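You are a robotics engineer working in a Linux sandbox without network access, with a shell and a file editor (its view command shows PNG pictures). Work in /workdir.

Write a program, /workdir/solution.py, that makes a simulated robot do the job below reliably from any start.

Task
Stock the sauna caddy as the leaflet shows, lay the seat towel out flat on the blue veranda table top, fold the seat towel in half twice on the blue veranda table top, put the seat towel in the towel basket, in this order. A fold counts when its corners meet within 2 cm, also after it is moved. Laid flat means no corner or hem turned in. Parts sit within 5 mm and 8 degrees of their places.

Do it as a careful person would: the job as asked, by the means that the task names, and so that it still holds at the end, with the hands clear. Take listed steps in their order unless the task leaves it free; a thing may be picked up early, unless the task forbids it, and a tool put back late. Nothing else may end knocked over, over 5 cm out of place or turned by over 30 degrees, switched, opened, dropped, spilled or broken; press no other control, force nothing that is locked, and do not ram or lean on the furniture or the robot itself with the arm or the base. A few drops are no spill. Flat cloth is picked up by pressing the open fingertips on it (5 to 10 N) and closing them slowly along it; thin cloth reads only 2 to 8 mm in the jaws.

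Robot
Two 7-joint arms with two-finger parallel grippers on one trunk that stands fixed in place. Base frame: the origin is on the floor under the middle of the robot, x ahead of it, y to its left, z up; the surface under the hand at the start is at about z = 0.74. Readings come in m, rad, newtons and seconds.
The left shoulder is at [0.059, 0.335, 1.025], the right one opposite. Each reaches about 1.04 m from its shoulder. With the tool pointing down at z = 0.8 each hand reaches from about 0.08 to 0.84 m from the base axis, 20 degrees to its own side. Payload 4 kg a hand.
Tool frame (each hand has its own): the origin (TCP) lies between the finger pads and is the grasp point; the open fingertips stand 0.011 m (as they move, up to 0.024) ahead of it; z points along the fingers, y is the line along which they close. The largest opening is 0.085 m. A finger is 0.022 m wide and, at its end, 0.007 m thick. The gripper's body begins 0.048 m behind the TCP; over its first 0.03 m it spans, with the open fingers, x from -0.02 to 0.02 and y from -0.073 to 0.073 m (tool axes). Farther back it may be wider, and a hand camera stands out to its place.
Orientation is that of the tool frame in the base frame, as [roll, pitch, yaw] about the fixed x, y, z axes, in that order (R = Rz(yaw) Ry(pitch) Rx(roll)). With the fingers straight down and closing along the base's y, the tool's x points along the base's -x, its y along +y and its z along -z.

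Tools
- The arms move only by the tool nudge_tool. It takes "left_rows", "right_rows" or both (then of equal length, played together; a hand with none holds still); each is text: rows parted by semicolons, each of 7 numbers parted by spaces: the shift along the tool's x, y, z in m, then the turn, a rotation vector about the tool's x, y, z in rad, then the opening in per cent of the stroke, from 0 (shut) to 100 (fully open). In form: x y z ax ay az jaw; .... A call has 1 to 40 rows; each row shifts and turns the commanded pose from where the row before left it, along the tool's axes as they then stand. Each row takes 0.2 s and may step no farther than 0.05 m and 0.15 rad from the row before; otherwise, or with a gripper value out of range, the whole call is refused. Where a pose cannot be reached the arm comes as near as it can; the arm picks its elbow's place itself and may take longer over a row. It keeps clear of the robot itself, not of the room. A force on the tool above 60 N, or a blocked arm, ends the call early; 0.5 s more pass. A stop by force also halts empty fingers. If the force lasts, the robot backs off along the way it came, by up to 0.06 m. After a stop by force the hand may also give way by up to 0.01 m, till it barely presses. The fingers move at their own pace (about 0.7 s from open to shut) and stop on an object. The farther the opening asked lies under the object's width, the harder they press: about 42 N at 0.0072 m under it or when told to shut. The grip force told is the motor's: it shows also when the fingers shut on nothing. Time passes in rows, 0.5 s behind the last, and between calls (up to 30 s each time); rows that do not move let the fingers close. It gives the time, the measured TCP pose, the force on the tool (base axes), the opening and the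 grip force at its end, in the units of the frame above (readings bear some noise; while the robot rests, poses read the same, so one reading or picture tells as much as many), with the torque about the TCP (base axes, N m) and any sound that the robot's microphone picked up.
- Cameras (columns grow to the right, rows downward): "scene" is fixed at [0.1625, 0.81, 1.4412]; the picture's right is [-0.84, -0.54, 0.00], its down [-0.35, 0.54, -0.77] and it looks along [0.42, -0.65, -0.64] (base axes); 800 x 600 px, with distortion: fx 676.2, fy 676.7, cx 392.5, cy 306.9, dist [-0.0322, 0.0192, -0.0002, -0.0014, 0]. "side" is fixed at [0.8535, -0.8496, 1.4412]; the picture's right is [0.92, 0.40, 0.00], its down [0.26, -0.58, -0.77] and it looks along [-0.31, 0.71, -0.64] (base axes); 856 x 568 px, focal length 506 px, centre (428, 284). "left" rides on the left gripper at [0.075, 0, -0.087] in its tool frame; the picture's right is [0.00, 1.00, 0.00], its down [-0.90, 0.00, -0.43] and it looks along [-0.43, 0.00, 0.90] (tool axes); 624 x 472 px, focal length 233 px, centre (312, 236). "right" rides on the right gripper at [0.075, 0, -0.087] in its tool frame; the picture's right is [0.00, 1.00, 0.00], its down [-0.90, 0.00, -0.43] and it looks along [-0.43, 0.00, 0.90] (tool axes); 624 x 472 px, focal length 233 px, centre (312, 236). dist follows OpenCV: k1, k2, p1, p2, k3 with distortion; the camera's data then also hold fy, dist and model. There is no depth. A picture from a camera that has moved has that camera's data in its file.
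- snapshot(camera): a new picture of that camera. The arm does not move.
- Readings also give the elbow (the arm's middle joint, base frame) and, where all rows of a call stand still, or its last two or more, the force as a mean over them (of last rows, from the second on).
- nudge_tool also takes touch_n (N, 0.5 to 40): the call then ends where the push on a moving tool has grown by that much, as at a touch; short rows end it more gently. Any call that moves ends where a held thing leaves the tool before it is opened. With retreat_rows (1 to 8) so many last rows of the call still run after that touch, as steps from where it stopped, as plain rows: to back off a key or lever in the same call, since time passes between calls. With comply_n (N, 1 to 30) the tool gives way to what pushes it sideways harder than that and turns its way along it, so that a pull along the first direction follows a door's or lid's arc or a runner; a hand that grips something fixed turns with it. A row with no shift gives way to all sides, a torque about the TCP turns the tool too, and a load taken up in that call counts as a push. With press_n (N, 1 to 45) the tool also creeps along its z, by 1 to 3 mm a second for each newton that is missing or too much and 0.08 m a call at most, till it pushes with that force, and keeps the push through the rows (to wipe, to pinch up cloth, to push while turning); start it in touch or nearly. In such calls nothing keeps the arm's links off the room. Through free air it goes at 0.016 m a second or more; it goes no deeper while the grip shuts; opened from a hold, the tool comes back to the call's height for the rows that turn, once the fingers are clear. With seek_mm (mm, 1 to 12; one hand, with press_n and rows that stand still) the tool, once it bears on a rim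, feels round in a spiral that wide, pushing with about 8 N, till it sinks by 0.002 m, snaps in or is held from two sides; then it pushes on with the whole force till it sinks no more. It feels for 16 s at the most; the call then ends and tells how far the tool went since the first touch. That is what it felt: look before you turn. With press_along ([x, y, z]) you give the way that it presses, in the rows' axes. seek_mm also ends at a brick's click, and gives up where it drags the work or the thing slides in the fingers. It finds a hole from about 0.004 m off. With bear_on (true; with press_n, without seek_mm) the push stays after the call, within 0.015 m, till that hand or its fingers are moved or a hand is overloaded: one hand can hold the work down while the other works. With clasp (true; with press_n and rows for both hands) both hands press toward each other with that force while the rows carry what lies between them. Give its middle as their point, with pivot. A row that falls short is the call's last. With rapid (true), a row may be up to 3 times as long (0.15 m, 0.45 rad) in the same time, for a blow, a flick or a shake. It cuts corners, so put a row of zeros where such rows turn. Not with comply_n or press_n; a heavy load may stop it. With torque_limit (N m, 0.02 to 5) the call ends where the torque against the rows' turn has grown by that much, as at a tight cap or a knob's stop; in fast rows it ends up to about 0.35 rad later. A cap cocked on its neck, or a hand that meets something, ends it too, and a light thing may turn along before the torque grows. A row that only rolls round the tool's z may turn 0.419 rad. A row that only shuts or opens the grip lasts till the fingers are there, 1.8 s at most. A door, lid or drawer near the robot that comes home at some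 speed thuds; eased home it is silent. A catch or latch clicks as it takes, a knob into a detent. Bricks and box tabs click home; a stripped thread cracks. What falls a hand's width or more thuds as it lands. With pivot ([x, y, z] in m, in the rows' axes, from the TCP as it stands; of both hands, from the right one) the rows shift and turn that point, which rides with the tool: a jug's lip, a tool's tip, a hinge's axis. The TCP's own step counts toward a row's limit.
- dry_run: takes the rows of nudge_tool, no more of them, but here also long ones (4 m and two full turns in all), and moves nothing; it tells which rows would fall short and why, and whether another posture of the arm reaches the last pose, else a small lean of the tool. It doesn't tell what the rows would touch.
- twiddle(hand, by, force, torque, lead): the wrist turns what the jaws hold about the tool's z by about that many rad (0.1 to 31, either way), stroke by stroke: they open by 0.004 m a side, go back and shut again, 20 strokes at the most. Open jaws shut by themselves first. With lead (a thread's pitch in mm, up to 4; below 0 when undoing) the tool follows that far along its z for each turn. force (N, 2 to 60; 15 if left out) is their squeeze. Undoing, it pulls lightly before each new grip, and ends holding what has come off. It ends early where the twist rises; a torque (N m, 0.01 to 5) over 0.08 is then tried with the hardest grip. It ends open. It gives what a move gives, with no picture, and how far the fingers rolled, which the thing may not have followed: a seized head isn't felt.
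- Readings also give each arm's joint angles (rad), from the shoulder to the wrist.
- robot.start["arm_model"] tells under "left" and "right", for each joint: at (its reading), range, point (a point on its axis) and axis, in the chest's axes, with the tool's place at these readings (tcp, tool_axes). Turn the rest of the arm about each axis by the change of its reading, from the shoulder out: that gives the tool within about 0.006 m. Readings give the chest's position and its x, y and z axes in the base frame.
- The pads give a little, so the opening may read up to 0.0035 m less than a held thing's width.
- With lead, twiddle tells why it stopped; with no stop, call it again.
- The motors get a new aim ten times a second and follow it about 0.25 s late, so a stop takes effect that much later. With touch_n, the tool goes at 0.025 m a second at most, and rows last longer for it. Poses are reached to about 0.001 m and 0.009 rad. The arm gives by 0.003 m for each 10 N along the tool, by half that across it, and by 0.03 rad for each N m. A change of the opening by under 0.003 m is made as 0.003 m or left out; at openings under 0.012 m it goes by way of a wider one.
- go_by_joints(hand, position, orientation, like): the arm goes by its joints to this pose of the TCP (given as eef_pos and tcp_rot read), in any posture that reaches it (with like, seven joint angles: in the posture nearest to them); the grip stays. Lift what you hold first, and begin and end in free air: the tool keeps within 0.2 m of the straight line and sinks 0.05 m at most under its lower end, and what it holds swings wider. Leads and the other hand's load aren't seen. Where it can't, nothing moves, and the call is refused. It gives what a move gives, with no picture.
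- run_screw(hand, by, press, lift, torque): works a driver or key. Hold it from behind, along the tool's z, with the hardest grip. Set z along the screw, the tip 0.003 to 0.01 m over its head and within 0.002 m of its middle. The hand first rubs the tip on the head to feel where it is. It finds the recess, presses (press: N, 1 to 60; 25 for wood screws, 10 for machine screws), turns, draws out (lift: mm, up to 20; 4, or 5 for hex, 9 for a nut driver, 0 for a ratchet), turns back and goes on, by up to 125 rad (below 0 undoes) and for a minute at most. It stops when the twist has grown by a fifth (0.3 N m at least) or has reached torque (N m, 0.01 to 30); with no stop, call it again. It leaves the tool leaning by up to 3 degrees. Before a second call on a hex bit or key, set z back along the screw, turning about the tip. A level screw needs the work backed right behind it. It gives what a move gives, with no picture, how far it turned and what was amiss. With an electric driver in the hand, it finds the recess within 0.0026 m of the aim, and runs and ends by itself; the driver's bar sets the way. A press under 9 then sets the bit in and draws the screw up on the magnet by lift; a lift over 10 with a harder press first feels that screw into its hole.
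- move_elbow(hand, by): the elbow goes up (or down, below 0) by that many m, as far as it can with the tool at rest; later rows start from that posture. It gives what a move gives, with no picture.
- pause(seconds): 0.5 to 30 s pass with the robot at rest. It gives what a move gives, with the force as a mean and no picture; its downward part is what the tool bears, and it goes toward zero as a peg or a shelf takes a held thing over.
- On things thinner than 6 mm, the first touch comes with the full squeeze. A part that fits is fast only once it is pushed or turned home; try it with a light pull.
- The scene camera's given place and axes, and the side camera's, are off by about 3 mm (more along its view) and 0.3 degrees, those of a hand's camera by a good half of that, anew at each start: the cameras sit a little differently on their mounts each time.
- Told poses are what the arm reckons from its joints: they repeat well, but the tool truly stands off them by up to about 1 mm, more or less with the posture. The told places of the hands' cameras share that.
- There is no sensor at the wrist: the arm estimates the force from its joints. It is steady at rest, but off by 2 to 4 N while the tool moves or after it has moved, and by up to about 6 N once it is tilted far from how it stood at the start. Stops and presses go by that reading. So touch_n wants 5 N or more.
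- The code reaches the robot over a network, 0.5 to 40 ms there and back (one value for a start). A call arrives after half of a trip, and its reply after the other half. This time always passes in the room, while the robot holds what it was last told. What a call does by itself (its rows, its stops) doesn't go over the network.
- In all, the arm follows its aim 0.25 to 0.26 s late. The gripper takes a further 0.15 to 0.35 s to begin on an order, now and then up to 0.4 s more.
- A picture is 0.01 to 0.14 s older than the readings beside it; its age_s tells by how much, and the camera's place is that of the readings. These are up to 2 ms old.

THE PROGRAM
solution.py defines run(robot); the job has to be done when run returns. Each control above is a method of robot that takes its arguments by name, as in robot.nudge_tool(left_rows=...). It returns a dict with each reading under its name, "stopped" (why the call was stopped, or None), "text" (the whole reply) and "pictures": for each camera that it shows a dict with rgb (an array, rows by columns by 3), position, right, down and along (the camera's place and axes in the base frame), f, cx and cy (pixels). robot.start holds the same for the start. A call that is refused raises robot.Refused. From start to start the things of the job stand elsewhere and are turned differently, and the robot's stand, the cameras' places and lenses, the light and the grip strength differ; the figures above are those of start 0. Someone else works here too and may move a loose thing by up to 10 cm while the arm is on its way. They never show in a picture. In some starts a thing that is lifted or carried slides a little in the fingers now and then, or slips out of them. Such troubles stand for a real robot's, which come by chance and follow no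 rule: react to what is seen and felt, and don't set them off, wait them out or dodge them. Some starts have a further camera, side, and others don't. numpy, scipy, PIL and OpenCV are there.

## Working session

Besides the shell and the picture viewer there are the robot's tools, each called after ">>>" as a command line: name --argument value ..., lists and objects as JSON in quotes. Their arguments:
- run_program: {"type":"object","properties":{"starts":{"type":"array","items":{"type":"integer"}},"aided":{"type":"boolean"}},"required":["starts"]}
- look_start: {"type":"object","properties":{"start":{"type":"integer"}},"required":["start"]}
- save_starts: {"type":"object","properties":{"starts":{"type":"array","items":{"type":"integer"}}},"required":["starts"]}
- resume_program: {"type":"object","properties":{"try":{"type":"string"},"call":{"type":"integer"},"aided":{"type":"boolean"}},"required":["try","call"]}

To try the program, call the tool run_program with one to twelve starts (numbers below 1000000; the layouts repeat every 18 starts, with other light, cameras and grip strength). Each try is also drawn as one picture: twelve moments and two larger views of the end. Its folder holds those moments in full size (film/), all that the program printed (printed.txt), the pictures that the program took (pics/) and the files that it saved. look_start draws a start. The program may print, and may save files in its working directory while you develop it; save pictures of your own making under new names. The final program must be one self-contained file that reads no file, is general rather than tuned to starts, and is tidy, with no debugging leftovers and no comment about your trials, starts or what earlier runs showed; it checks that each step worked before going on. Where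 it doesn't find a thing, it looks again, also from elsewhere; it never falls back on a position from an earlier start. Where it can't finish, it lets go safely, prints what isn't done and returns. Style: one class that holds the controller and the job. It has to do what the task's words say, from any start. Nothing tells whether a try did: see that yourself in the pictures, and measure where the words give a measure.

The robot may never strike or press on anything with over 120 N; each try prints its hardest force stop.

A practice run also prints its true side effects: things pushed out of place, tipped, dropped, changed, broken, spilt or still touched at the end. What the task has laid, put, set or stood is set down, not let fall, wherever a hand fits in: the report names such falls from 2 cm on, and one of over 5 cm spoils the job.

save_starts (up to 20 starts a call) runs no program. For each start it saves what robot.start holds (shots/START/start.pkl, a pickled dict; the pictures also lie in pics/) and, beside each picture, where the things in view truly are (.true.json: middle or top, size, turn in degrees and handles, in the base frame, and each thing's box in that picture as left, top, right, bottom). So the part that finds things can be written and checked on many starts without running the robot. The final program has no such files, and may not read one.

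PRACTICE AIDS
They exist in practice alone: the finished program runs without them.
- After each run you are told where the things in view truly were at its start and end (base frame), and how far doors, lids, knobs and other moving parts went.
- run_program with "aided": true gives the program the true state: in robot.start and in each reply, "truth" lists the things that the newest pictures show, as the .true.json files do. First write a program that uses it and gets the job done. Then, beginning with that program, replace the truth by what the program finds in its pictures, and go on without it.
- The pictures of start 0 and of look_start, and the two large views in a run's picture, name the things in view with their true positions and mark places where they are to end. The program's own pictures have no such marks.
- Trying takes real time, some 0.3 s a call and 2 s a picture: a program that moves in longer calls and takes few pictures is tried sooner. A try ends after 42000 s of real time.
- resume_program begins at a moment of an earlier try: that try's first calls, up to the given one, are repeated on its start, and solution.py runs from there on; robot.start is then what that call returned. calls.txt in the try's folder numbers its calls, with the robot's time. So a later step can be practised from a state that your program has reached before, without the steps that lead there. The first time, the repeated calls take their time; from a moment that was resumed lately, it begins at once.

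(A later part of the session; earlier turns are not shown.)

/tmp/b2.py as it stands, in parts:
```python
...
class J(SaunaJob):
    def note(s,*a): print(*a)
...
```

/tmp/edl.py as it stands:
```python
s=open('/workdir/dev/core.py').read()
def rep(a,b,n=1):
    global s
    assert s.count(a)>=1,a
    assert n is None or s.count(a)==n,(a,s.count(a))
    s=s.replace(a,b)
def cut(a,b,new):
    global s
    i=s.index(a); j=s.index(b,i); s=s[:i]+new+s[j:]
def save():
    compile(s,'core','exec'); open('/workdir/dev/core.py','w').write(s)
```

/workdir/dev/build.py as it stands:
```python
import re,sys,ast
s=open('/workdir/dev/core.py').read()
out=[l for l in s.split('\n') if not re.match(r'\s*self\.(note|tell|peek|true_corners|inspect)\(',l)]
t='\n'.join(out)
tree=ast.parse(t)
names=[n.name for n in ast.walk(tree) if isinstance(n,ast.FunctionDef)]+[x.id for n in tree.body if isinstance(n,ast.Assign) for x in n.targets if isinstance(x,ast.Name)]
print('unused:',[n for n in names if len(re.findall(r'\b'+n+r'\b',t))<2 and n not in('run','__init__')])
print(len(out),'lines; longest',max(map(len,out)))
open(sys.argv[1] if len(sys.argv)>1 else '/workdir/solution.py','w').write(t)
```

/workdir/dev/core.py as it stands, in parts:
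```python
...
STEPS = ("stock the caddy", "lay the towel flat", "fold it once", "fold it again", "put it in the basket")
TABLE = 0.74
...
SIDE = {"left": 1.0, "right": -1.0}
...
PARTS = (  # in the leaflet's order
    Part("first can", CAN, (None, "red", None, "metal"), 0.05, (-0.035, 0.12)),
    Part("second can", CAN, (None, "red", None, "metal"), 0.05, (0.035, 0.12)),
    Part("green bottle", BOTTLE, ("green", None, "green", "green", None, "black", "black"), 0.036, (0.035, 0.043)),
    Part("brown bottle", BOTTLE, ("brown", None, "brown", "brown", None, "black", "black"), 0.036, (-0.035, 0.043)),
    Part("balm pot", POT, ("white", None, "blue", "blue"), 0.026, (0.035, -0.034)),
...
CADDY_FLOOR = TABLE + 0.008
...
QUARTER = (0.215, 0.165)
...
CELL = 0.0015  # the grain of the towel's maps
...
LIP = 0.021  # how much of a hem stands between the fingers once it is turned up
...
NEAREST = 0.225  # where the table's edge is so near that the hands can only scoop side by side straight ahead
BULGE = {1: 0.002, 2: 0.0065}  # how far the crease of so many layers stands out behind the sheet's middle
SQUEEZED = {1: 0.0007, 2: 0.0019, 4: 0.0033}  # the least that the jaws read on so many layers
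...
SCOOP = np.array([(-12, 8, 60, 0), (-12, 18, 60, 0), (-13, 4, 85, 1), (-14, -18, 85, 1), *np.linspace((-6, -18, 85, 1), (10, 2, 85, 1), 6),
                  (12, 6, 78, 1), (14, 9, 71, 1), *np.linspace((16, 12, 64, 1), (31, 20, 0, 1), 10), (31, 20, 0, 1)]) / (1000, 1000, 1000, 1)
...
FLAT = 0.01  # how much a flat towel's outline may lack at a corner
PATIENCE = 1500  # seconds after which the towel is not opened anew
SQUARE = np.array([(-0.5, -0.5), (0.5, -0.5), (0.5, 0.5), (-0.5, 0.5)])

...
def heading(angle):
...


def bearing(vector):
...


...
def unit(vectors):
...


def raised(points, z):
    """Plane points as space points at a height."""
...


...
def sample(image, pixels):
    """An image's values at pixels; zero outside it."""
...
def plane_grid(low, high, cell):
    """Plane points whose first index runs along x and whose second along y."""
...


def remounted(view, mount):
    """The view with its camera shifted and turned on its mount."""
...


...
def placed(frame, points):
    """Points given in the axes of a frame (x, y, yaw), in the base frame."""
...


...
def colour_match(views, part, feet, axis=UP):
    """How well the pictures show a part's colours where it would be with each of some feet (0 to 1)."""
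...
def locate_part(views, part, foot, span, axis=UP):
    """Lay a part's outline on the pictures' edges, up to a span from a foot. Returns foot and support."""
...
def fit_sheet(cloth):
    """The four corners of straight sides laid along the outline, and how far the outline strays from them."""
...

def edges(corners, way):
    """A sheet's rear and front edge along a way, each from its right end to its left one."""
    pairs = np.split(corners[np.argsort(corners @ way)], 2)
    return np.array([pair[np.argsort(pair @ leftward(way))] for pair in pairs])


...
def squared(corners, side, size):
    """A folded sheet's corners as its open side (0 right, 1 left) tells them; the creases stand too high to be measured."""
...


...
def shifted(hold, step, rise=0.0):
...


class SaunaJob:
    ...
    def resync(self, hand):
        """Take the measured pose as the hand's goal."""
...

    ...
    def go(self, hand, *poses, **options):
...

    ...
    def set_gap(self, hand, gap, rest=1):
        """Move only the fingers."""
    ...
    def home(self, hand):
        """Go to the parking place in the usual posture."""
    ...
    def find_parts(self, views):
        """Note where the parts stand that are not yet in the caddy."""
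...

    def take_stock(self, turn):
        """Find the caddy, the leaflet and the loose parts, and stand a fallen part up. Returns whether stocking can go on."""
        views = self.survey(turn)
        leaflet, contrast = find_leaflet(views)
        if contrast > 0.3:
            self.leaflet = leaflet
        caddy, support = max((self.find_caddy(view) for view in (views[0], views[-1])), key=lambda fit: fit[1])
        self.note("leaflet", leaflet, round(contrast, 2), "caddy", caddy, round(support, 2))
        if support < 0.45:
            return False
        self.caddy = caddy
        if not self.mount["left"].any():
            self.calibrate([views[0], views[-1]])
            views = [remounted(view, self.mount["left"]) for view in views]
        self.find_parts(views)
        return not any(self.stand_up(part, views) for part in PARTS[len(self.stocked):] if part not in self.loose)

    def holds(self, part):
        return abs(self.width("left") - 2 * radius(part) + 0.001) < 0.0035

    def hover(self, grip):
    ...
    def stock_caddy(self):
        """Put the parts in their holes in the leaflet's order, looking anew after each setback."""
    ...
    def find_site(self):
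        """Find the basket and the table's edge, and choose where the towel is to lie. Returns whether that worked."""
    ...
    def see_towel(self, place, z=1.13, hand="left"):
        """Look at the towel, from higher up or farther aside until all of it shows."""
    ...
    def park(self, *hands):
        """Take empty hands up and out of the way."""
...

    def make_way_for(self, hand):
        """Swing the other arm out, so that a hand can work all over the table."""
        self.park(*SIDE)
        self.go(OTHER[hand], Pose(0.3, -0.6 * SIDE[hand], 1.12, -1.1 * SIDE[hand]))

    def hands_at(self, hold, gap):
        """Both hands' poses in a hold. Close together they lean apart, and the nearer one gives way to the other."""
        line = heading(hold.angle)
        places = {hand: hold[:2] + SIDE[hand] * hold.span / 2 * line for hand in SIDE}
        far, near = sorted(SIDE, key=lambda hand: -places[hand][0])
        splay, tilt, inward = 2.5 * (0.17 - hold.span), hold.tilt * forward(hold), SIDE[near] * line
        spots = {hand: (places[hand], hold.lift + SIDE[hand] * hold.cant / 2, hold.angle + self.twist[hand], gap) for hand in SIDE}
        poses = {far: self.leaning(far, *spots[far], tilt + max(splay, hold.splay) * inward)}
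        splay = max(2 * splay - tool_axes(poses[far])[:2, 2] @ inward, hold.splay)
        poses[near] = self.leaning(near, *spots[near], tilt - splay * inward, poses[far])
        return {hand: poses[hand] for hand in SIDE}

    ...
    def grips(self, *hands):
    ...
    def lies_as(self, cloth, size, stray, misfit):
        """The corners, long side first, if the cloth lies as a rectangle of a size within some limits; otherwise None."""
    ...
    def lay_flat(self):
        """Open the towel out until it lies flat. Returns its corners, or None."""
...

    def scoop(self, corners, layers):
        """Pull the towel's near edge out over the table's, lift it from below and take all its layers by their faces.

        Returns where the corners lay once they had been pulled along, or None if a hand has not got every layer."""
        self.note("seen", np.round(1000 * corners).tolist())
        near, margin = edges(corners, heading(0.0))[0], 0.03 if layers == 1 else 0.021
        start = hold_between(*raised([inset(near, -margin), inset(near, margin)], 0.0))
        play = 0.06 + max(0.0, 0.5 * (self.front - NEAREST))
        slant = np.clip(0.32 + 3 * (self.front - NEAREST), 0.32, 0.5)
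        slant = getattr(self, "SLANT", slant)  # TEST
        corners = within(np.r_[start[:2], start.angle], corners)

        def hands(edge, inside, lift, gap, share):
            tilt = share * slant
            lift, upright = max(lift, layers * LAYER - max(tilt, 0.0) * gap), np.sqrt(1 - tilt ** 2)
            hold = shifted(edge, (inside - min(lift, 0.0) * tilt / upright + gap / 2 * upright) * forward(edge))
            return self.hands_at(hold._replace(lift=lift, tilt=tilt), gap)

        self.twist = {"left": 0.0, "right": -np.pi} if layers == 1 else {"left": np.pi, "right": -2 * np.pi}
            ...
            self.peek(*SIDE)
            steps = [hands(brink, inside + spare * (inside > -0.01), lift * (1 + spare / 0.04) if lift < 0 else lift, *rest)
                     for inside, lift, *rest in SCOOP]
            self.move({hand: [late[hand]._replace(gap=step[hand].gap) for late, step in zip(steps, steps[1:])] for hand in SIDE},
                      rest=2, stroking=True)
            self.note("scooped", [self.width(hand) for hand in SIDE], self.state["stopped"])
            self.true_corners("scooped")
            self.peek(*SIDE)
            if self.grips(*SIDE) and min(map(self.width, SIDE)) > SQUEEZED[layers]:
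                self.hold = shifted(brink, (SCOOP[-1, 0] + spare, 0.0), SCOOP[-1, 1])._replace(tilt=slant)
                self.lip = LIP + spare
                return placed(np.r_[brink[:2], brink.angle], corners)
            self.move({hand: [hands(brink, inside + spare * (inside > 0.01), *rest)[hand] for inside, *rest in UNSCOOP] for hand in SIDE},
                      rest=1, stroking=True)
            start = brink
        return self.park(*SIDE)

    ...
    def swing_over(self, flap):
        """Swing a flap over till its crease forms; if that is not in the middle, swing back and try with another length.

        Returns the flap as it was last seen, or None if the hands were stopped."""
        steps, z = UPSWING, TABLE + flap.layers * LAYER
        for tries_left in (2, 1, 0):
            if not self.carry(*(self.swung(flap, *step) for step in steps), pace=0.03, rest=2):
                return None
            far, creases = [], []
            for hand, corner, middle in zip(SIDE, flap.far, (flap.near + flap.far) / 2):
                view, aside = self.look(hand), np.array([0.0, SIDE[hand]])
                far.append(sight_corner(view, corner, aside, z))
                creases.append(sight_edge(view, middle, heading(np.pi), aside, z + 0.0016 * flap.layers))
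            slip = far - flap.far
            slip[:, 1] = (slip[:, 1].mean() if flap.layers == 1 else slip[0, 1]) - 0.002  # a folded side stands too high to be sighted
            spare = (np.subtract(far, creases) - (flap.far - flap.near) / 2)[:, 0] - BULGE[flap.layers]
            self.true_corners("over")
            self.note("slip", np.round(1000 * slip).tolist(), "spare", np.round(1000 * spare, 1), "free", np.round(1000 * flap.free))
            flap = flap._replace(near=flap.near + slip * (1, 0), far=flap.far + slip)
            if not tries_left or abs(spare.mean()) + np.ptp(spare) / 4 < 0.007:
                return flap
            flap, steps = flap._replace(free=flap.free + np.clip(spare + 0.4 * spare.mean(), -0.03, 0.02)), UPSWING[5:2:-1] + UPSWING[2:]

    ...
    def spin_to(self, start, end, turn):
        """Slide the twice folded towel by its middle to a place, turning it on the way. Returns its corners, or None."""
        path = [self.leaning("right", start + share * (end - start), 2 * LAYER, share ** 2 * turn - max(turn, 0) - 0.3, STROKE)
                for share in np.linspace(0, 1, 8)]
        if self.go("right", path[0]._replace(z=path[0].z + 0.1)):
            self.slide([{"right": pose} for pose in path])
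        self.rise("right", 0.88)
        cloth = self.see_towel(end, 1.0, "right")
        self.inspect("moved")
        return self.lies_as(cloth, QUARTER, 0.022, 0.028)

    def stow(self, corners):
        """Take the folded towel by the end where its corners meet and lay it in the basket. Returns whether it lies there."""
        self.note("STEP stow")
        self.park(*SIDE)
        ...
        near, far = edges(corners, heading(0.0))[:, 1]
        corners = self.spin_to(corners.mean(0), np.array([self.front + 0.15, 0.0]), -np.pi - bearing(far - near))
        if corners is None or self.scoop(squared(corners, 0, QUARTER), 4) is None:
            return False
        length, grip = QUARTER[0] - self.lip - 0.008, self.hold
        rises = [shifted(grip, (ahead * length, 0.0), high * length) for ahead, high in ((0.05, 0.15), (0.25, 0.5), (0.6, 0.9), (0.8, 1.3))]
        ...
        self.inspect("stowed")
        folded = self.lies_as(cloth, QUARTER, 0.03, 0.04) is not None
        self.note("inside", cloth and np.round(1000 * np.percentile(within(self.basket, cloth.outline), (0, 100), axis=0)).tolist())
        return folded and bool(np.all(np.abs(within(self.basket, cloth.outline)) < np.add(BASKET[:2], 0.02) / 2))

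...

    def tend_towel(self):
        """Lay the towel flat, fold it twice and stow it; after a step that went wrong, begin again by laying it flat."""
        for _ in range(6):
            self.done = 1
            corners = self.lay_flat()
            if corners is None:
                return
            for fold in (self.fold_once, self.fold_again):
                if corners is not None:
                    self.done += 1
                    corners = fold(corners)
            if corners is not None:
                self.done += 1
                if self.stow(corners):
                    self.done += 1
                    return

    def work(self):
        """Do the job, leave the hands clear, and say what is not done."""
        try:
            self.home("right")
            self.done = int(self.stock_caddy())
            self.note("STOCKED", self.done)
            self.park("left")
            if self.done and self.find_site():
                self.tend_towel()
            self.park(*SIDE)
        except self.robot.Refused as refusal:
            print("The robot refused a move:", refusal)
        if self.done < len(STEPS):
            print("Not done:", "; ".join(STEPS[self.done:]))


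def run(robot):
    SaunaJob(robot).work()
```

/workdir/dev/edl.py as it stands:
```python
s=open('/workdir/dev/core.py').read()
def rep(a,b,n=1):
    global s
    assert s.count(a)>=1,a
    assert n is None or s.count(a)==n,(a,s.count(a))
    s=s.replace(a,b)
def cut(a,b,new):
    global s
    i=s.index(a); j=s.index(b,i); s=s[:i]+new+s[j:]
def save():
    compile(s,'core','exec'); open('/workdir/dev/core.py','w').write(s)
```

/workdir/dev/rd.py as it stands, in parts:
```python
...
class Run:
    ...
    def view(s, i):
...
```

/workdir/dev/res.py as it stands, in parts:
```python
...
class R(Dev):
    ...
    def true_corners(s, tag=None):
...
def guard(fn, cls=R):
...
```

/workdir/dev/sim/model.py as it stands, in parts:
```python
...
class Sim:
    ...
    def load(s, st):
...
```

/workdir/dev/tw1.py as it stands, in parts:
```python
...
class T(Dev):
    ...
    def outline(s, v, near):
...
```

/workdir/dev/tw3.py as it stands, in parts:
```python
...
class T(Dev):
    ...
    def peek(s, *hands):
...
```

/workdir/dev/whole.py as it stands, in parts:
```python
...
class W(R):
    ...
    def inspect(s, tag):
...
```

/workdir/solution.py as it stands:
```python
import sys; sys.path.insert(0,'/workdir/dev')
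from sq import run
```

```bash
cd /workdir/dev && mv nt.py neat1.py && mv nt2.py neat2.py && rm -f __pycache__/nt.* && time python3 neat1.py 122 124 125 126 127 130 133 134 135 137 138 139 140 141 && python3 neat2.py
```

```text
moved 9 127s78 77 setback [22 23 23 23 24 22] L 3 W 9 stray 6
moved 11 141s93 144 setback [21 22 21 22 20 21] L 4 W 7 stray 8
moved 12 141s106 110 setback [24 27 29 30 30 30] L 11 W 2 stray 9
moved 12 141s107 186 setback [20 20 21 20 19 19] L 8 W 10 stray 5
moved 15 125s58 17 setback [27 28 27 27 27 27] L 10 W 3 stray 6
moved 15 127s80 87 setback [29 29 27 27 27 26] L 11 W 6 stray 7
moved 15 127s84 160 setback [26 26 26 26 25 25] L 4 W 10 stray 6
moved 15 130s58 25 setback [21 21 22 21 20 21] L -5 W 3 stray 16
moved 15 141s95 111 setback [15 15 16 15 15 15] L 1 W 7 stray 6
moved 15 141s98 111 setback [17 17 18 17 16 16] L 1 W 8 stray 8
moved 16 141s90 120 setback [25 26 25 25 25 25] L 9 W 3 stray 5
moved 17 141s93 86 setback [24 25 24 24 23 23] L 4 W 10 stray 8
moved 18 127s81 88 setback [25 26 26 24 23 25] L -1 W 9 stray 9
moved 19 127s73 140 setback [ 9 11 12 12 11 11] L 10 W 12 stray 8
moved 20 140s58 25 setback [28 29 27 26 27 26] L 15 W 1 stray 3
moved 22 127s87 85 setback [30 31 30 30 27 27] L 11 W 1 stray 8
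moved 23 141s92 103 setback [18 22 22 21 22 19] L 3 W 15 stray 13
moved 26 122s58 32 setback [ 8  8 11 11 12 11] L -2 W 16 stray 13
moved 26 138s58 31 setback [42 42 40 38 39 39] L 13 W 1 stray 4
moved 28 126s58 17 setback [27 27 26 26 24 24] L 15 W 6 stray 6
moved 33 127s72 82 setback [29 27 26 26 27 26] L 16 W 13 stray 17
moved 33 141s105 105 setback [ 6  4 18 20 58 19] L 2 W 7 stray 16
moved 37 127s77 114 setback [16 21 19 19 18 18] L 3 W 19 stray 6
moved 42 127s75 77 setback [ 8 23 37 42 42 43] L 12 W 21 stray 8
moved 43 127s88 80 setback [28 30 30 30 30 30] L 28 W 11 stray 12
quarter 8 127s78 75 setback [23 24 24 24 24 24] L 3 W 10 stray 6
quarter 12 141s93 142 setback [24 25 24 24 22 22] L 0 W 6 stray 9
quarter 13 127s84 158 setback [27 26 26 25 25 25] L 0 W 9 stray 5
quarter 13 135s58 11 setback [27 28 28 28 27 26] L -2 W 4 stray 4
quarter 13 141s107 184 setback [26 25 25 23 22 21] L 6 W 10 stray 4
quarter 14 127s80 85 setback [29 32 32 31 33 30] L 8 W 5 stray 6
quarter 14 141s106 108 setback [29 33 32 33 34 34] L 6 W 3 stray 7
quarter 14 141s95 109 setback [20 19 16 14 15 15] L 5 W 8 stray 5
quarter 15 125s58 15 setback [32 31 32 32 30 30] L 4 W 3 stray 5
quarter 15 130s58 23 setback [21 22 22 21 19 17] L -9 W 2 stray 15
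quarter 15 137s58 15 setback [33 31 31 33 32 31] L 2 W 4 stray 2
quarter 15 141s98 109 setback [18 19 19 17 18 18] L 1 W 12 stray 7
quarter 16 124s58 19 setback [15 15 13 14 13 12] L 5 W 7 stray 7
quarter 16 127s81 86 setback [27 30 29 30 29 29] L 2 W 11 stray 10
quarter 16 141s90 118 setback [26 23 25 25 27 25] L 1 W 1 stray 6
quarter 17 141s93 84 setback [24 25 24 24 24 24] L 2 W 9 stray 3
quarter 18 127s73 138 setback [11 15 15 15 15 15] L 7 W 14 stray 9
quarter 19 140s58 23 setback [28 27 28 27 27 27] L 8 W 1 stray 5
quarter 22 127s87 83 setback [34 36 33 31 28 27] L 5 W 5 stray 7
quarter 23 133s58 11 setback [33 27 25 26 26 22] L 0 W 0 stray 9
quarter 23 141s92 101 setback [20 26 25 25 25 24] L 1 W 15 stray 8
quarter 24 134s58 11 setback [28 27 28 30 30 25] L 9 W 1 stray 9
quarter 26 122s58 27 setback [ 9 10 14 14 13 12] L 6 W 9 stray 12
quarter 28 126s58 15 setback [28 27 27 27 28 28] L 11 W 3 stray 5
quarter 28 138s58 29 setback [44 43 43 43 43 44] L 8 W 2 stray 7
quarter 34 127s72 80 setback [40 37 35 34 32 32] L 20 W 14 stray 17
quarter 37 127s77 112 setback [20 22 21 21 21 23] L 0 W 21 stray 7
quarter 37 139s58 15 setback [33 31 32 31 31 30] L 19 W 11 stray 14
quarter 42 127s75 75 setback [10 24 27 40 42 43] L -2 W 21 stray 4
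quarter 42 127s88 78 setback [19 21 21 25 35 33] L 20 W 10 stray 16
quarter 47 141s105 103 setback [29 58 59 60 61 59] L 8 W 5 stray 14
quarter 49 127s84 87 setback [13 18 26 24 22 21] L 8 W 4 stray 21
stowed 12 127s78 88 setback [21 22 20 18 18 17] L -2 W 6 stray 6
stowed 12 130s58 36 setback [17 16 16 16 15 12] L 10 W 1 stray 14
stowed 12 141s106 121 setback [24 26 27 27 27 27] L 12 W 0 stray 6
stowed 14 127s81 99 setback [19 20 21 23 23 22] L -4 W 7 stray 10
stowed 14 141s90 131 setback [24 23 23 22 22 24] L 8 W 8 stray 6
stowed 15 127s80 98 setback [28 29 29 27 26 27] L 16 W 5 stray 6
stowed 16 141s107 197 setback [15 20 15 17 16 16] L -2 W 11 stray 3
stowed 16 141s95 122 setback [13 14 15 15 15 16] L 0 W 6 stray 6
stowed 17 141s98 122 setback [17 19 17 17 17 16] L 0 W 8 stray 11
stowed 19 140s58 36 setback [17 18 18 21 22 23] L 5 W 0 stray 5
stowed 21 127s73 151 setback [1 6 6 6 6 5] L -5 W 9 stray 15
stowed 21 141s105 116 setback [32 33 32 31 32 30] L 17 W 21 stray 18
stowed 23 127s72 101 setback [53 60 60 60 60 60] L 13 W 13 stray 11
stowed 24 127s84 171 setback [19 31 30 32 30 24] L 1 W 12 stray 13
stowed 25 126s58 30 setback [13 13 11 11 11 11] L 8 W -10 stray 10
stowed 25 141s92 114 setback [10 18 19 18 20 22] L 4 W 13 stray 9
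stowed 29 127s87 96 setback [17 18 17 16 16 18] L -6 W 2 stray 5
stowed 29 138s58 42 setback [42 42 42 41 40 39] L 15 W 3 stray 8
stowed 33 141s93 155 setback [44 43 42 38 36 33] L 8 W 5 stray 10
stowed 34 127s88 99 setback [15 17 16 16 14 15] L 11 W 7 stray 12
stowed 41 127s77 125 setback [14 16 12 16 17 16] L -2 W 18 stray 6
stowed 125 127s75 92 setback [31 42 41 40 41 40] L 8 W 20 stray 6
real	0m16.581s
user	0m15.357s
sys	0m1.862s
```

```bash
cd /workdir/dev && cp core.py core_149.py && cat > e_.py <<'EOF'
from edl import *
rep('''        slant = getattr(self, "SLANT", slant)  # TEST\n''', '')
rep('''BULGE = {1: 0.002, 2: 0.0065}''', '''BULGE = {1: -0.002, 2: 0.0065}''')
rep('''PATIENCE = 1500  # seconds after which the towel is not opened anew\n''',
    '''LAST_ROUND = 1500  # seconds after which a folded towel is not opened anew
PATIENCE = 2100  # seconds after which laying it flat is given up\n''')
rep('''            if self.grips(*SIDE) and min(map(self.width, SIDE)) > SQUEEZED[layers]:
                self.hold = shifted(brink, (SCOOP[-1, 0] + spare, 0.0), SCOOP[-1, 1])._replace(tilt=slant)
                self.lip = LIP + spare
                return''', '''            self.hold = shifted(brink, (SCOOP[-1, 0] + spare, 0.0), SCOOP[-1, 1])._replace(tilt=slant)
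            self.lip = LIP + spare
            self.uncrumple(layers)
            if self.grips(*SIDE) and min(map(self.width, SIDE)) > SQUEEZED[layers]:
                return''')
rep('''    def scoop(self, corners, layers):''', '''    def uncrumple(self, layers):
        """Where a scooped edge has crumpled between the fingers, open them till it springs straight and shut them again."""
        for hand in 3 * list(SIDE):
            if self.width(hand) > SQUEEZED[layers] + 0.0045:
                for ahead, rise, gap, rest in ((-0.008, 0.0, 0.024, 2), (0.0, -0.004, 0.0, 4), (0.0, 0.0, 0.0, 0)):
                    self.go(hand, self.hands_at(shifted(self.hold, (ahead, 0.0), rise), gap)[hand], rest=rest, stroking=True)
                self.note("chewed", hand, self.width(hand))
                self.peek(hand)

    def scoop(self, corners, layers):''')
cut('''            slip = far - flap.far\n''', '''            self.true_corners("over")''', '''            slip = far - flap.far
            spare = (np.subtract(far, creases) - (flap.far - flap.near) / 2)[:, 0] - BULGE[flap.layers]
            self.note("raw", np.round(1000 * spare, 1))
            if flap.layers == 1:
                slip[:, 1] = slip[:, 1].mean() - 0.002
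            else:  # the folded side stands too high to be sighted well
                slip[:, 1] = slip[0, 1] - 0.005
                spare[:] = spare[0] + np.clip(spare[1] + 0.004 - spare[0], -0.01, 0.01) / 4
''')
rep('''np.ptp(spare) / 4 < 0.007:''', '''np.ptp(spare) / 4 < 0.006:''')
rep('''spare + 0.4 * spare.mean()''', '''spare + 0.3 * spare.mean()''')
rep('''def edges(corners, way):''', '''def mismatch(cloth, toward):
    """How ill the layers of the twice folded towel meet at its corner that points toward a bearing; up to 1 is neat.

    Layers that miss each other show in the outline, and in how far the top one's first stripe lies from the end."""
    corners, stray = fit_sheet(cloth)
    corner, after, _, before = np.roll(corners, -np.argmax(corners @ heading(toward)), 0)
    across, along = sorted((after - corner, before - corner), key=np.linalg.norm)
    probes = plane_grid((0.015, -0.01), (0.06, 0.06), 0.001)
    red = sample(cloth.red, ((corner + probes @ unit(np.array([across, along])) - cloth.origin) / CELL)[..., ::-1]) > 0.5
    stripe = np.median(np.max(red * probes[..., 1], axis=1))
    length, width = np.linalg.norm([along, across], axis=1) - QUARTER
    return max(stray / 0.012, abs(length) / 0.017, abs(width - 0.003) / 0.0095, abs(stripe - 0.0225) / 0.0135)


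def edges(corners, way):''')
rep('''turning it on the way. Returns its corners, or None."""''', '''turning it on the way. Returns how it then looks."""''')
rep('''        self.inspect("moved")
        return self.lies_as(cloth, QUARTER, 0.022, 0.028)
''', '''        self.inspect("moved")
        return cloth
''')
rep('''        cloth = self.see_towel(end, 1.0, "right")
        self.inspect("moved")
        return cloth
''', '''        return self.see_towel(end, 1.0, "right")
''')
rep('''        corners = self.spin_to(corners.mean(0), np.array([self.front + 0.15, 0.0]), -np.pi - bearing(far - near))
        if corners is None or self.scoop(squared(corners, 0, QUARTER), 4) is None:
            return False
''', '''        cloth = self.spin_to(corners.mean(0), np.array([self.front + 0.15, 0.0]), -np.pi - bearing(far - near))
        self.inspect("moved")
        corners = self.lies_as(cloth, QUARTER, 0.022, 0.028)
        self.note("mismatch", cloth and mismatch(cloth, -0.75 * np.pi))
        if corners is None or self.state["t"] < LAST_ROUND and mismatch(cloth, -0.75 * np.pi) > 1.15:
            return False
        if self.scoop(squared(corners, 0, QUARTER), 4) is None:
            return False
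''')
rep('''Returns whether it lies there."""
        self.note("STEP stow")''', '''Returns whether it lies neatly there."""
        self.note("STEP stow")''')
rep('''        folded = self.lies_as(cloth, QUARTER, 0.03, 0.04) is not None
''', '''        folded = self.lies_as(cloth, QUARTER, 0.03, 0.04) is not None and mismatch(cloth, self.basket[2] - np.pi / 4) < 1
        self.note("mismatch", cloth and mismatch(cloth, self.basket[2] - np.pi / 4))
''')
cut('''    def tend_towel(self):''', '''def run(robot):''', '''    def tend_towel(self):
        """Lay the towel flat, fold it twice and stow it; after a step that went wrong, begin again by laying it flat."""
        for _ in range(6):
            self.done = 1
            corners = self.lay_flat()
            for fold in (self.fold_once, self.fold_again):
                if corners is not None:
                    self.done += 1
                    corners = fold(corners)
            if corners is not None and self.stow(corners):
                self.done = len(STEPS)
            if self.done == len(STEPS) or self.state["t"] > LAST_ROUND:
                return

    def leave(self):
        """Lower whatever a hand still holds till it rests, let it go, and take the hands clear."""
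        for hand in SIDE:
            self.resync(hand)
            if self.state[hand + "_finger_force"] > 5 and self.width(hand) > SQUEEZED[1]:
                self.go(hand, self.goal[hand]._replace(z=TABLE + 0.035), touch_n=6)
                self.set_gap(hand, self.width(hand) + 0.015)
        self.park(*SIDE)

    def work(self):
        """Do the job, leave the hands clear, and say what is not done."""
        try:
            self.home("right")
            self.done = int(self.stock_caddy())
            self.note("STOCKED", self.done)
            self.park("left")
            if self.done and self.find_site():
                self.tend_towel()
        except (self.robot.Refused, ValueError) as trouble:
            self.note("TROUBLE", __import__("traceback").format_exc())
            print("Cannot go on:", trouble)
        self.leave()
        if self.done < len(STEPS):
            print("Not done:", "; ".join(STEPS[self.done:]))


''')
rep('''        self.find_parts(views)
        return not any(''', '''        self.find_parts(views)
        due = PARTS[len(self.stocked)]
        if self.sits(due, views):
            self.stocked.append(due)
            self.find_parts(views)
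        return not any(''')
rep('''    def take_stock(self, turn):''', '''    def sits(self, part, views):
        """Whether the pictures show a part in its hole."""
        foot, support = locate_part(views, part, raised(placed(self.caddy, part.hole), CADDY_FLOOR), 0.003)
        self.note("sits", part.name, round(support, 2), colour_match(views, part, foot[None]))
        return support > 0.3 and support ** 2 * colour_match(views, part, foot[None])[0] > 0.06

    def take_stock(self, turn):''')
save()
EOF
python3 e_.py && cat > neat3.py <<'EOF'
from rd import *
rows = pickle.load(open('nt.pkl', 'rb'))
for t in ('moved', 'stowed'):
    print(t, [(sp, round(float(mismatch(cloth, bearing(true[:, :2].mean(0) - cloth.outline.mean(0)))), 2)) for tag, sp, name, v, cloth, true, eye in sorted(rows, key=lambda r: r[1]) if tag == t])
EOF
python3 neat3.py; cd ..; grep -c SETBACK runs/1[0-4]*/log.txt | grep -v ':0'
```

```text
moved [(9, 0.59), (11, 0.68), (12, 0.72), (12, 0.78), (15, 0.61), (15, 0.67), (15, 0.7), (15, 1.32), (15, 0.56), (15, 0.67), (16, 0.51), (17, 0.71), (18, 0.77), (19, 0.91), (20, 0.9), (22, 0.68), (23, 1.28), (26, 1.38), (26, 1.22), (28, 0.9), (33, 1.42), (33, 1.37), (37, 1.67), (42, 1.89), (43, 1.62)]
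stowed [(12, 0.49), (12, 1.14), (12, 0.69), (14, 0.83), (14, 0.57), (15, 0.93), (16, 0.84), (16, 0.56), (17, 0.89), (19, 0.4), (21, 1.24), (21, 1.88), (23, 1.67), (24, 1.1), (25, 1.32), (25, 1.02), (29, 0.45), (29, 1.44), (33, 1.37), (34, 1.04), (41, 1.57), (125, 1.77)]
runs/113_start68/log.txt:1
runs/113_start71/log.txt:10
runs/127_start74/log.txt:10
runs/127_start83/log.txt:10
runs/141_start101/log.txt:9
runs/141_start105/log.txt:1
runs/141_start90/log.txt:2
runs/141_start99/log.txt:10
```

```bash
cd /workdir/dev && cat > st_.py <<'EOF'
from rd import *
import re
for d in ('113_start68', '113_start71', '127_start74', '127_start83', '141_start101', '141_start105', '141_start90', '141_start99'):
    r = Run(d); s = r.j; log = open(r.d + '/log.txt').read(); f = lambda t: np.array(t.split(), float)
    m = re.findall(r'v(\d+) .*leaflet .* caddy \[(.*?)\]', log)
    back = re.findall(r'SETBACK (.*)', log)[0]
    for v, c in m[:2]:
        s.caddy = f(c); views = [r.view(i) for i in range(int(v) - 4, int(v) + 1)]
        if v == '4':
            mm = re.findall(r'calibrated \[(.*?)\] \S+ \[(.*?)\]', log)[-1]; s.caddy = f(mm[0]); views = [remounted(x, f(mm[1]) / 1000) for x in views]
        out = []
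        for part in PARTS:
            foot, support = locate_part(views, part, raised(placed(s.caddy, part.hole), CADDY_FLOOR), 0.003)
            out.append(f'{support:.2f}/{support ** 2 * colour_match(views, part, foot[None])[0]:.3f}')
        print(d, v, back if v != '4' else '-', *out)
EOF
python3 st_.py
```

```text
113_start68 4 - 0.22/0.003 0.24/0.007 0.20/0.000 0.15/0.007 0.24/0.001 0.17/0.001 0.28/0.032 0.25/0.029
113_start68 37 soap 0.39/0.087 0.41/0.106 0.39/0.084 0.40/0.128 0.53/0.175 0.40/0.094 0.25/0.025 0.27/0.035
113_start71 4 - 0.22/0.005 0.23/0.001 0.22/0.001 0.21/0.021 0.22/0.000 0.22/0.001 0.25/0.022 0.27/0.050
113_start71 13 first can 0.24/0.002 0.26/0.002 0.20/0.001 0.22/0.022 0.25/0.001 0.22/0.001 0.25/0.021 0.29/0.062
127_start74 4 - 0.24/0.003 0.26/0.008 0.24/0.001 0.19/0.012 0.28/0.001 0.22/0.001 0.32/0.038 0.27/0.049
127_start74 17 second can 0.42/0.076 0.23/0.006 0.25/0.001 0.19/0.015 0.33/0.001 0.20/0.002 0.30/0.034 0.23/0.033
127_start83 4 - 0.22/0.002 0.23/0.003 0.24/0.001 0.20/0.009 0.33/0.002 0.18/0.001 0.29/0.030 0.22/0.027
127_start83 13 first can 0.22/0.002 0.22/0.003 0.21/0.000 0.18/0.007 0.31/0.001 0.20/0.001 0.32/0.039 0.25/0.035
141_start101 4 - 0.21/0.002 0.22/0.004 0.24/0.001 0.18/0.010 0.33/0.001 0.19/0.002 0.28/0.028 0.24/0.032
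141_start101 13 first can 0.21/0.002 0.22/0.004 0.21/0.000 0.18/0.010 0.31/0.001 0.21/0.002 0.31/0.037 0.25/0.037
141_start105 4 - 0.31/0.026 0.28/0.020 0.22/0.001 0.20/0.009 0.26/0.001 0.19/0.001 0.28/0.030 0.23/0.033
141_start105 17 second can 0.49/0.118 0.29/0.025 0.22/0.001 0.18/0.012 0.23/0.000 0.19/0.001 0.27/0.028 0.23/0.034
141_start90 4 - 0.26/0.004 0.28/0.010 0.24/0.001 0.19/0.010 0.27/0.001 0.18/0.001 0.30/0.044 0.27/0.033
141_start90 13 first can 0.33/0.004 0.34/0.009 0.22/0.000 0.21/0.015 0.25/0.001 0.17/0.001 0.31/0.046 0.29/0.042
141_start99 4 - 0.25/0.003 0.26/0.006 0.20/0.000 0.22/0.012 0.31/0.001 0.24/0.004 0.34/0.046 0.24/0.029
141_start99 13 first can 0.21/0.002 0.24/0.004 0.23/0.001 0.19/0.011 0.27/0.001 0.25/0.002 0.35/0.052 0.25/0.030
```

```bash
cd /workdir/dev && cat > e_.py <<'EOF'
from edl import *
rep('''        if self.sits(due, views):''', '''        if len(self.loose) + len(self.stocked) < len(PARTS) and self.sits(due, views):''')
rep('''        return support > 0.3 and support ** 2 * colour_match(views, part, foot[None])[0] > 0.06

    def take_stock''', '''        return support > 0.35 and support ** 2 * colour_match(views, part, foot[None])[0] > 0.063

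    def take_stock''')
save()
EOF
python3 e_.py; cd ..; for d in 141_start99 141_start101 141_start90; do echo == $d; grep -E "STOP|SETBACK|lying|righting|!!|after" runs/$d/log.txt | cut -c1-170 | head -22; done
```

```text
== 141_start99
  [25] STOP stopped in row 3 (left hand): the held thing left the tool; the commanded pose is now the measured one
[26 v8 t62 r85] SETBACK first can
[40 v14 t98 r122] SETBACK first can
  [41] !! left hand out of reach, approached as far as the arm can: row 3 (row 3: joint 4 at its end (1 is at the shoulder); short by 0.007 m and 0.0 rad)
[67 v23 t144 r171] after [ 0.8 -0.5  0. ] 0.54
[82 v27 t166 r191] after [ 1.2 -1.5  0. ] 0.52
[97 v31 t188 r213] after [ 1.  -0.8  0. ] 0.46
[112 v35 t210 r234] after [0.5 0.8 0. ] 0.47
[127 v39 t230 r254] after [0.5 0.2 0. ] 0.6
[142 v43 t249 r273] after [1.5 0.  0. ] 0.45
[157 v47 t269 r293] after [-0.8 -1.2  0. ] 0.51
  [163] STOP stopped in row 3 (left hand): the held thing left the tool; the commanded pose is now the measured one
[164 v48 t281 r303] SETBACK brush
[176 v53 t300 r332] lying brush 0.007239912606294145 [ 0.5048 -0.277 ] 2.7052741228718347
[176 v53 t300 r332] SETBACK brush
[187 v58 t326 r365] lying brush 0.030615435807332583 [ 0.3993 -0.2942] 4.77638898038469
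[187 v58 t326 r365] SETBACK brush
[198 v63 t351 r397] lying brush 0.02463291904242066 [ 0.399  -0.2835] 1.4486370614359172
[198 v63 t351 r397] SETBACK brush
[209 v68 t379 r434] lying brush 0.006969105574820741 [ 0.4853 -0.2797] 5.905026041820607
[209 v68 t379 r434] SETBACK brush
[220 v73 t408 r473] lying brush 0.03599338010712109 [ 0.4098 -0.3055] 3.013592653589793
== 141_start101
  [25] STOP stopped in row 3 (left hand): the held thing left the tool; the commanded pose is now the measured one
[26 v8 t47 r72] SETBACK first can
  [27] !! left hand out of reach, approached as far as the arm can: row 3 (row 3: joint 4 at its end (1 is at the shoulder); short by 0.03 m and 0.0 rad)
[53 v17 t101 r124] after [0.5 1.2 0. ] 0.52
  [60] STOP stopped in row 5 (left hand): the held thing left the tool; the commanded pose is now the measured one
  [60] !! heard: thud
[61 v18 t114 r136] SETBACK second can
[73 v23 t128 r168] lying second can 0.10204063824979734 [0.5033 0.2483] 2.5772741228718345
[75 v24 t148 r181] lying close 0.11999705159871431 [0.5038 0.2483] 2.5452741228718345
[75 v24 t148 r181] righting [0.368 0.268] Pose(x=np.float64(0.5167049151401113), y=np.float64(0.24240778330312598), z=np.float64(0.7785447017009174), yaw=np.float64(2.545
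[120 v33 t245 r268] after [-0.8  1.   0. ] 0.51
[135 v37 t264 r289] after [-1.8  1.   0. ] 0.47
[150 v41 t285 r311] after [-2.2 -0.5  0. ] 0.42
[165 v45 t304 r329] after [-0.8 -0.2  0. ] 0.63
[180 v49 t324 r351] after [-0.2  1.   0. ] 0.5
[195 v53 t345 r372] after [-1.   0.8  0. ] 0.6
  [202] STOP stopped in row 5 (left hand): the held thing left the tool; the commanded pose is now the measured one
  [202] !! heard: thud
[203 v54 t359 r384] SETBACK brush
[215 v59 t372 r407] lying brush 0.033981552007964676 [ 0.455  -0.3035] 7.731822368615504
[215 v59 t372 r407] SETBACK brush
[226 v64 t395 r443] lying brush 0.03657224800685668 [ 0.4725 -0.309 ] 9.1746186954104
== 141_start90
[29 v8 t50 r79] SETBACK first can
[51 v14 t93 r123] SETBACK first can
[78 v23 t142 r175] after [ 0.5 -0.5  0. ] 0.61
[93 v27 t160 r193] after [ 1.2 -1.2  0. ] 0.57
[108 v31 t181 r211] after [ 0.8 -1.   0. ] 0.58
[123 v35 t202 r232] after [ 1.8 -1.   0. ] 0.54
[138 v39 t221 r250] after [ 0.5 -0.8  0. ] 0.67
[153 v43 t241 r271] after [ 1.  -0.2  0. ] 0.57
[168 v47 t262 r291] after [ 1.2 -0.5  0. ] 0.64
[183 v51 t280 r310] after [ 0.8 -1.2  0. ] 0.45
  [200] !! left hand out of reach, approached as far as the arm can: row 9 (row 9: joint 4, 6 at its end (1 is at the shoulder); short by 0.017 m and 0.122 rad)
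  [217] STOP stopped in row 13 (right hand): the held thing left the tool; the commanded pose is now the measured one
  [489] !! left hand out of reach, approached as far as the arm can: row 7 (row 7: joint 4 at its end (1 is at the shoulder); short by 0.012 m and 0.122 rad)
  [489] !! right hand out of reach, approached as far as the arm can: row 7 (row 7: joint 4 at its end (1 is at the shoulder); short by 0.005 m and 0.052 rad)
  [490] !! left hand out of reach, approached as far as the arm can: row 1 (row 1: joint 4 at its end (1 is at the shoulder); short by 0.024 m and 0.0 rad)
  [492] !! right hand out of reach, approached as far as the arm can: row 1 (row 1: joint 4 at its end (1 is at the shoulder); short by 0.023 m and 0.0 rad)
```

```bash
cd /workdir/dev && ls ../shots | tr '\n' ' ' && cat > forced.py <<'EOF'
"""whole job with logs; at two starts the first stowed towel is called untidy, to practise the redo"""
from whole import *
class F(W):
    force = False
    def stow(s, corners):
        ok = super().stow(corners)
        if ok and s.force:
            s.force = False; s.note('FORCED REDO'); return False
        return ok
def main(j):
    for n in (0, 4):
        st = pickle.load(open(f'/workdir/shots/{n}/start.pkl', 'rb'))
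        j.force |= bool(np.abs(np.float32(st['pictures']['left']['rgb']) - j.robot.start['pictures']['left']['rgb']).mean() < 6)
    j.note('force', j.force, os.getcwd())
    j.work(); j.note('DONE', j.done)
F.LIMIT = 4500
run = guard(main, F)
EOF
python3 build.py /tmp/b.py && timeout 500 python3 ft.py 113_start58 2>&1 | tail -8; printf "import sys; sys.path.insert(0,'/workdir/dev')\nfrom forced import run\n" > ../solution.py; python3 -c "
import forced, pickle
st = pickle.load(open('/workdir/shots/4/start.pkl','rb')); print(st['pictures'].keys(), st['pictures']['left'].keys())"
```

```text
0 1 10 11 12 13 14 15 16 17 2 3 4 5 6 7 8 9 unused: ['make_way_for']
1797 lines; longest 150
                                                           ~~~~~~~~^^^^^^^^^^^^^^^^^^^^^^
  File "/workdir/dev/core.py", line 601, in mismatch
    corners, stray = fit_sheet(cloth)
                     ~~~~~~~~~^^^^^^^
  File "/workdir/dev/core.py", line 580, in fit_sheet
    points = spaced(cloth.outline, 0.003)
                    ^^^^^^^^^^^^^
AttributeError: 'NoneType' object has no attribute 'outline'
dict_keys(['scene', 'right', 'left', 'side']) dict_keys(['position', 'right', 'down', 'along', 'f', 'cx', 'cy', 'age_s', 'rgb'])
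```

```bash
cd /workdir/dev && cat > e_.py <<'EOF'
from edl import *
cut('    def make_way_for(self, hand):', '    def hands_at(self, hold, gap):', '')
save()
EOF
python3 e_.py; cat ft.py; sed -i '2a import core; core.mismatch = lambda *a: 0.5' ft.py; timeout 500 python3 ft.py 113_start58 2>&1 | tail -8
```

```text
"""fake run of the folds"""
from fake import *
from whole import W
import core
os.chdir('/tmp')
for run in sys.argv[1:]:
    j=W(Fake()); j.restore(run); seen=[]
    j.true_corners=lambda *a:0; j.peek=lambda *a:0; j.see_towel=lambda p,*a:seen.append(p); j.inspect=lambda t:0; j.follow_basket=lambda:0; j.look=lambda h:None; core.sight_corner=lambda v,c,*a:c
    core.sight_edge=lambda v,c,*a:c
    f=round(j.front,3)
    shapes=iter([lambda y:np.array([f+.2325,y])+SQUARE*(.165,.43), lambda y:np.array([f+.227,y])+SQUARE*HALF, lambda y:np.array([f+.3075,y])+SQUARE*QUARTER, lambda y:np.array([f+.16,0])+SQUARE*QUARTER, lambda y:None])
    j.lies_as=lambda *a:next(shapes)(seen[-1][1])
    mv=j.move; L=[]
    def move(paths,**k):
        g=dict(j.goal); r=mv(paths,**k)
        for leg in zip(*paths.values()):
            n=dict(g,**dict(zip(paths,leg)))
            for t in (.5,1):
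                P=[Pose(*(np.array(g[h])*(1-t)+t*np.array(n[h]))) for h in SIDE]
                L.append((j.apart(*P),min(cdist([wrist(P[0])],forearm('right',P[1])).min(),cdist([wrist(P[1])],forearm('left',P[0])).min()),min(j.spare_reach(h,p) for h,p in zip(SIDE,P)),-max(np.linalg.norm(tool_axes(p)[:2,2]) for p in P),min(j.clearance(p,box_points(hand_boxes(p.gap),.015),j.obstacles(None)) if p.z<.85 and p.x>f+.07 else 1 for p in P)))
            g=n
        return r
    j.move=move; c=j.site+SQUARE*(0.33,0.43); out=[]; leans=[]; j.note=lambda *a: a[0]=='lean' and leans.append(a[1])
    for step in (j.fold_once,j.fold_again,j.stow):
        L.clear(); c=step(c); out+=[np.round(1000*np.min(L,0)).astype(int)]
    print(run,'L%d'%(int(run[-2:])%18),f,'y',round(seen[1][1],3),leans,*out)
113_start58 L4 0.274 y 0.0 [1.0, 1.0] [  83  172   -8 -644   47] [  19  155   13 -511   32] [  19  172   12 -638    5]
```

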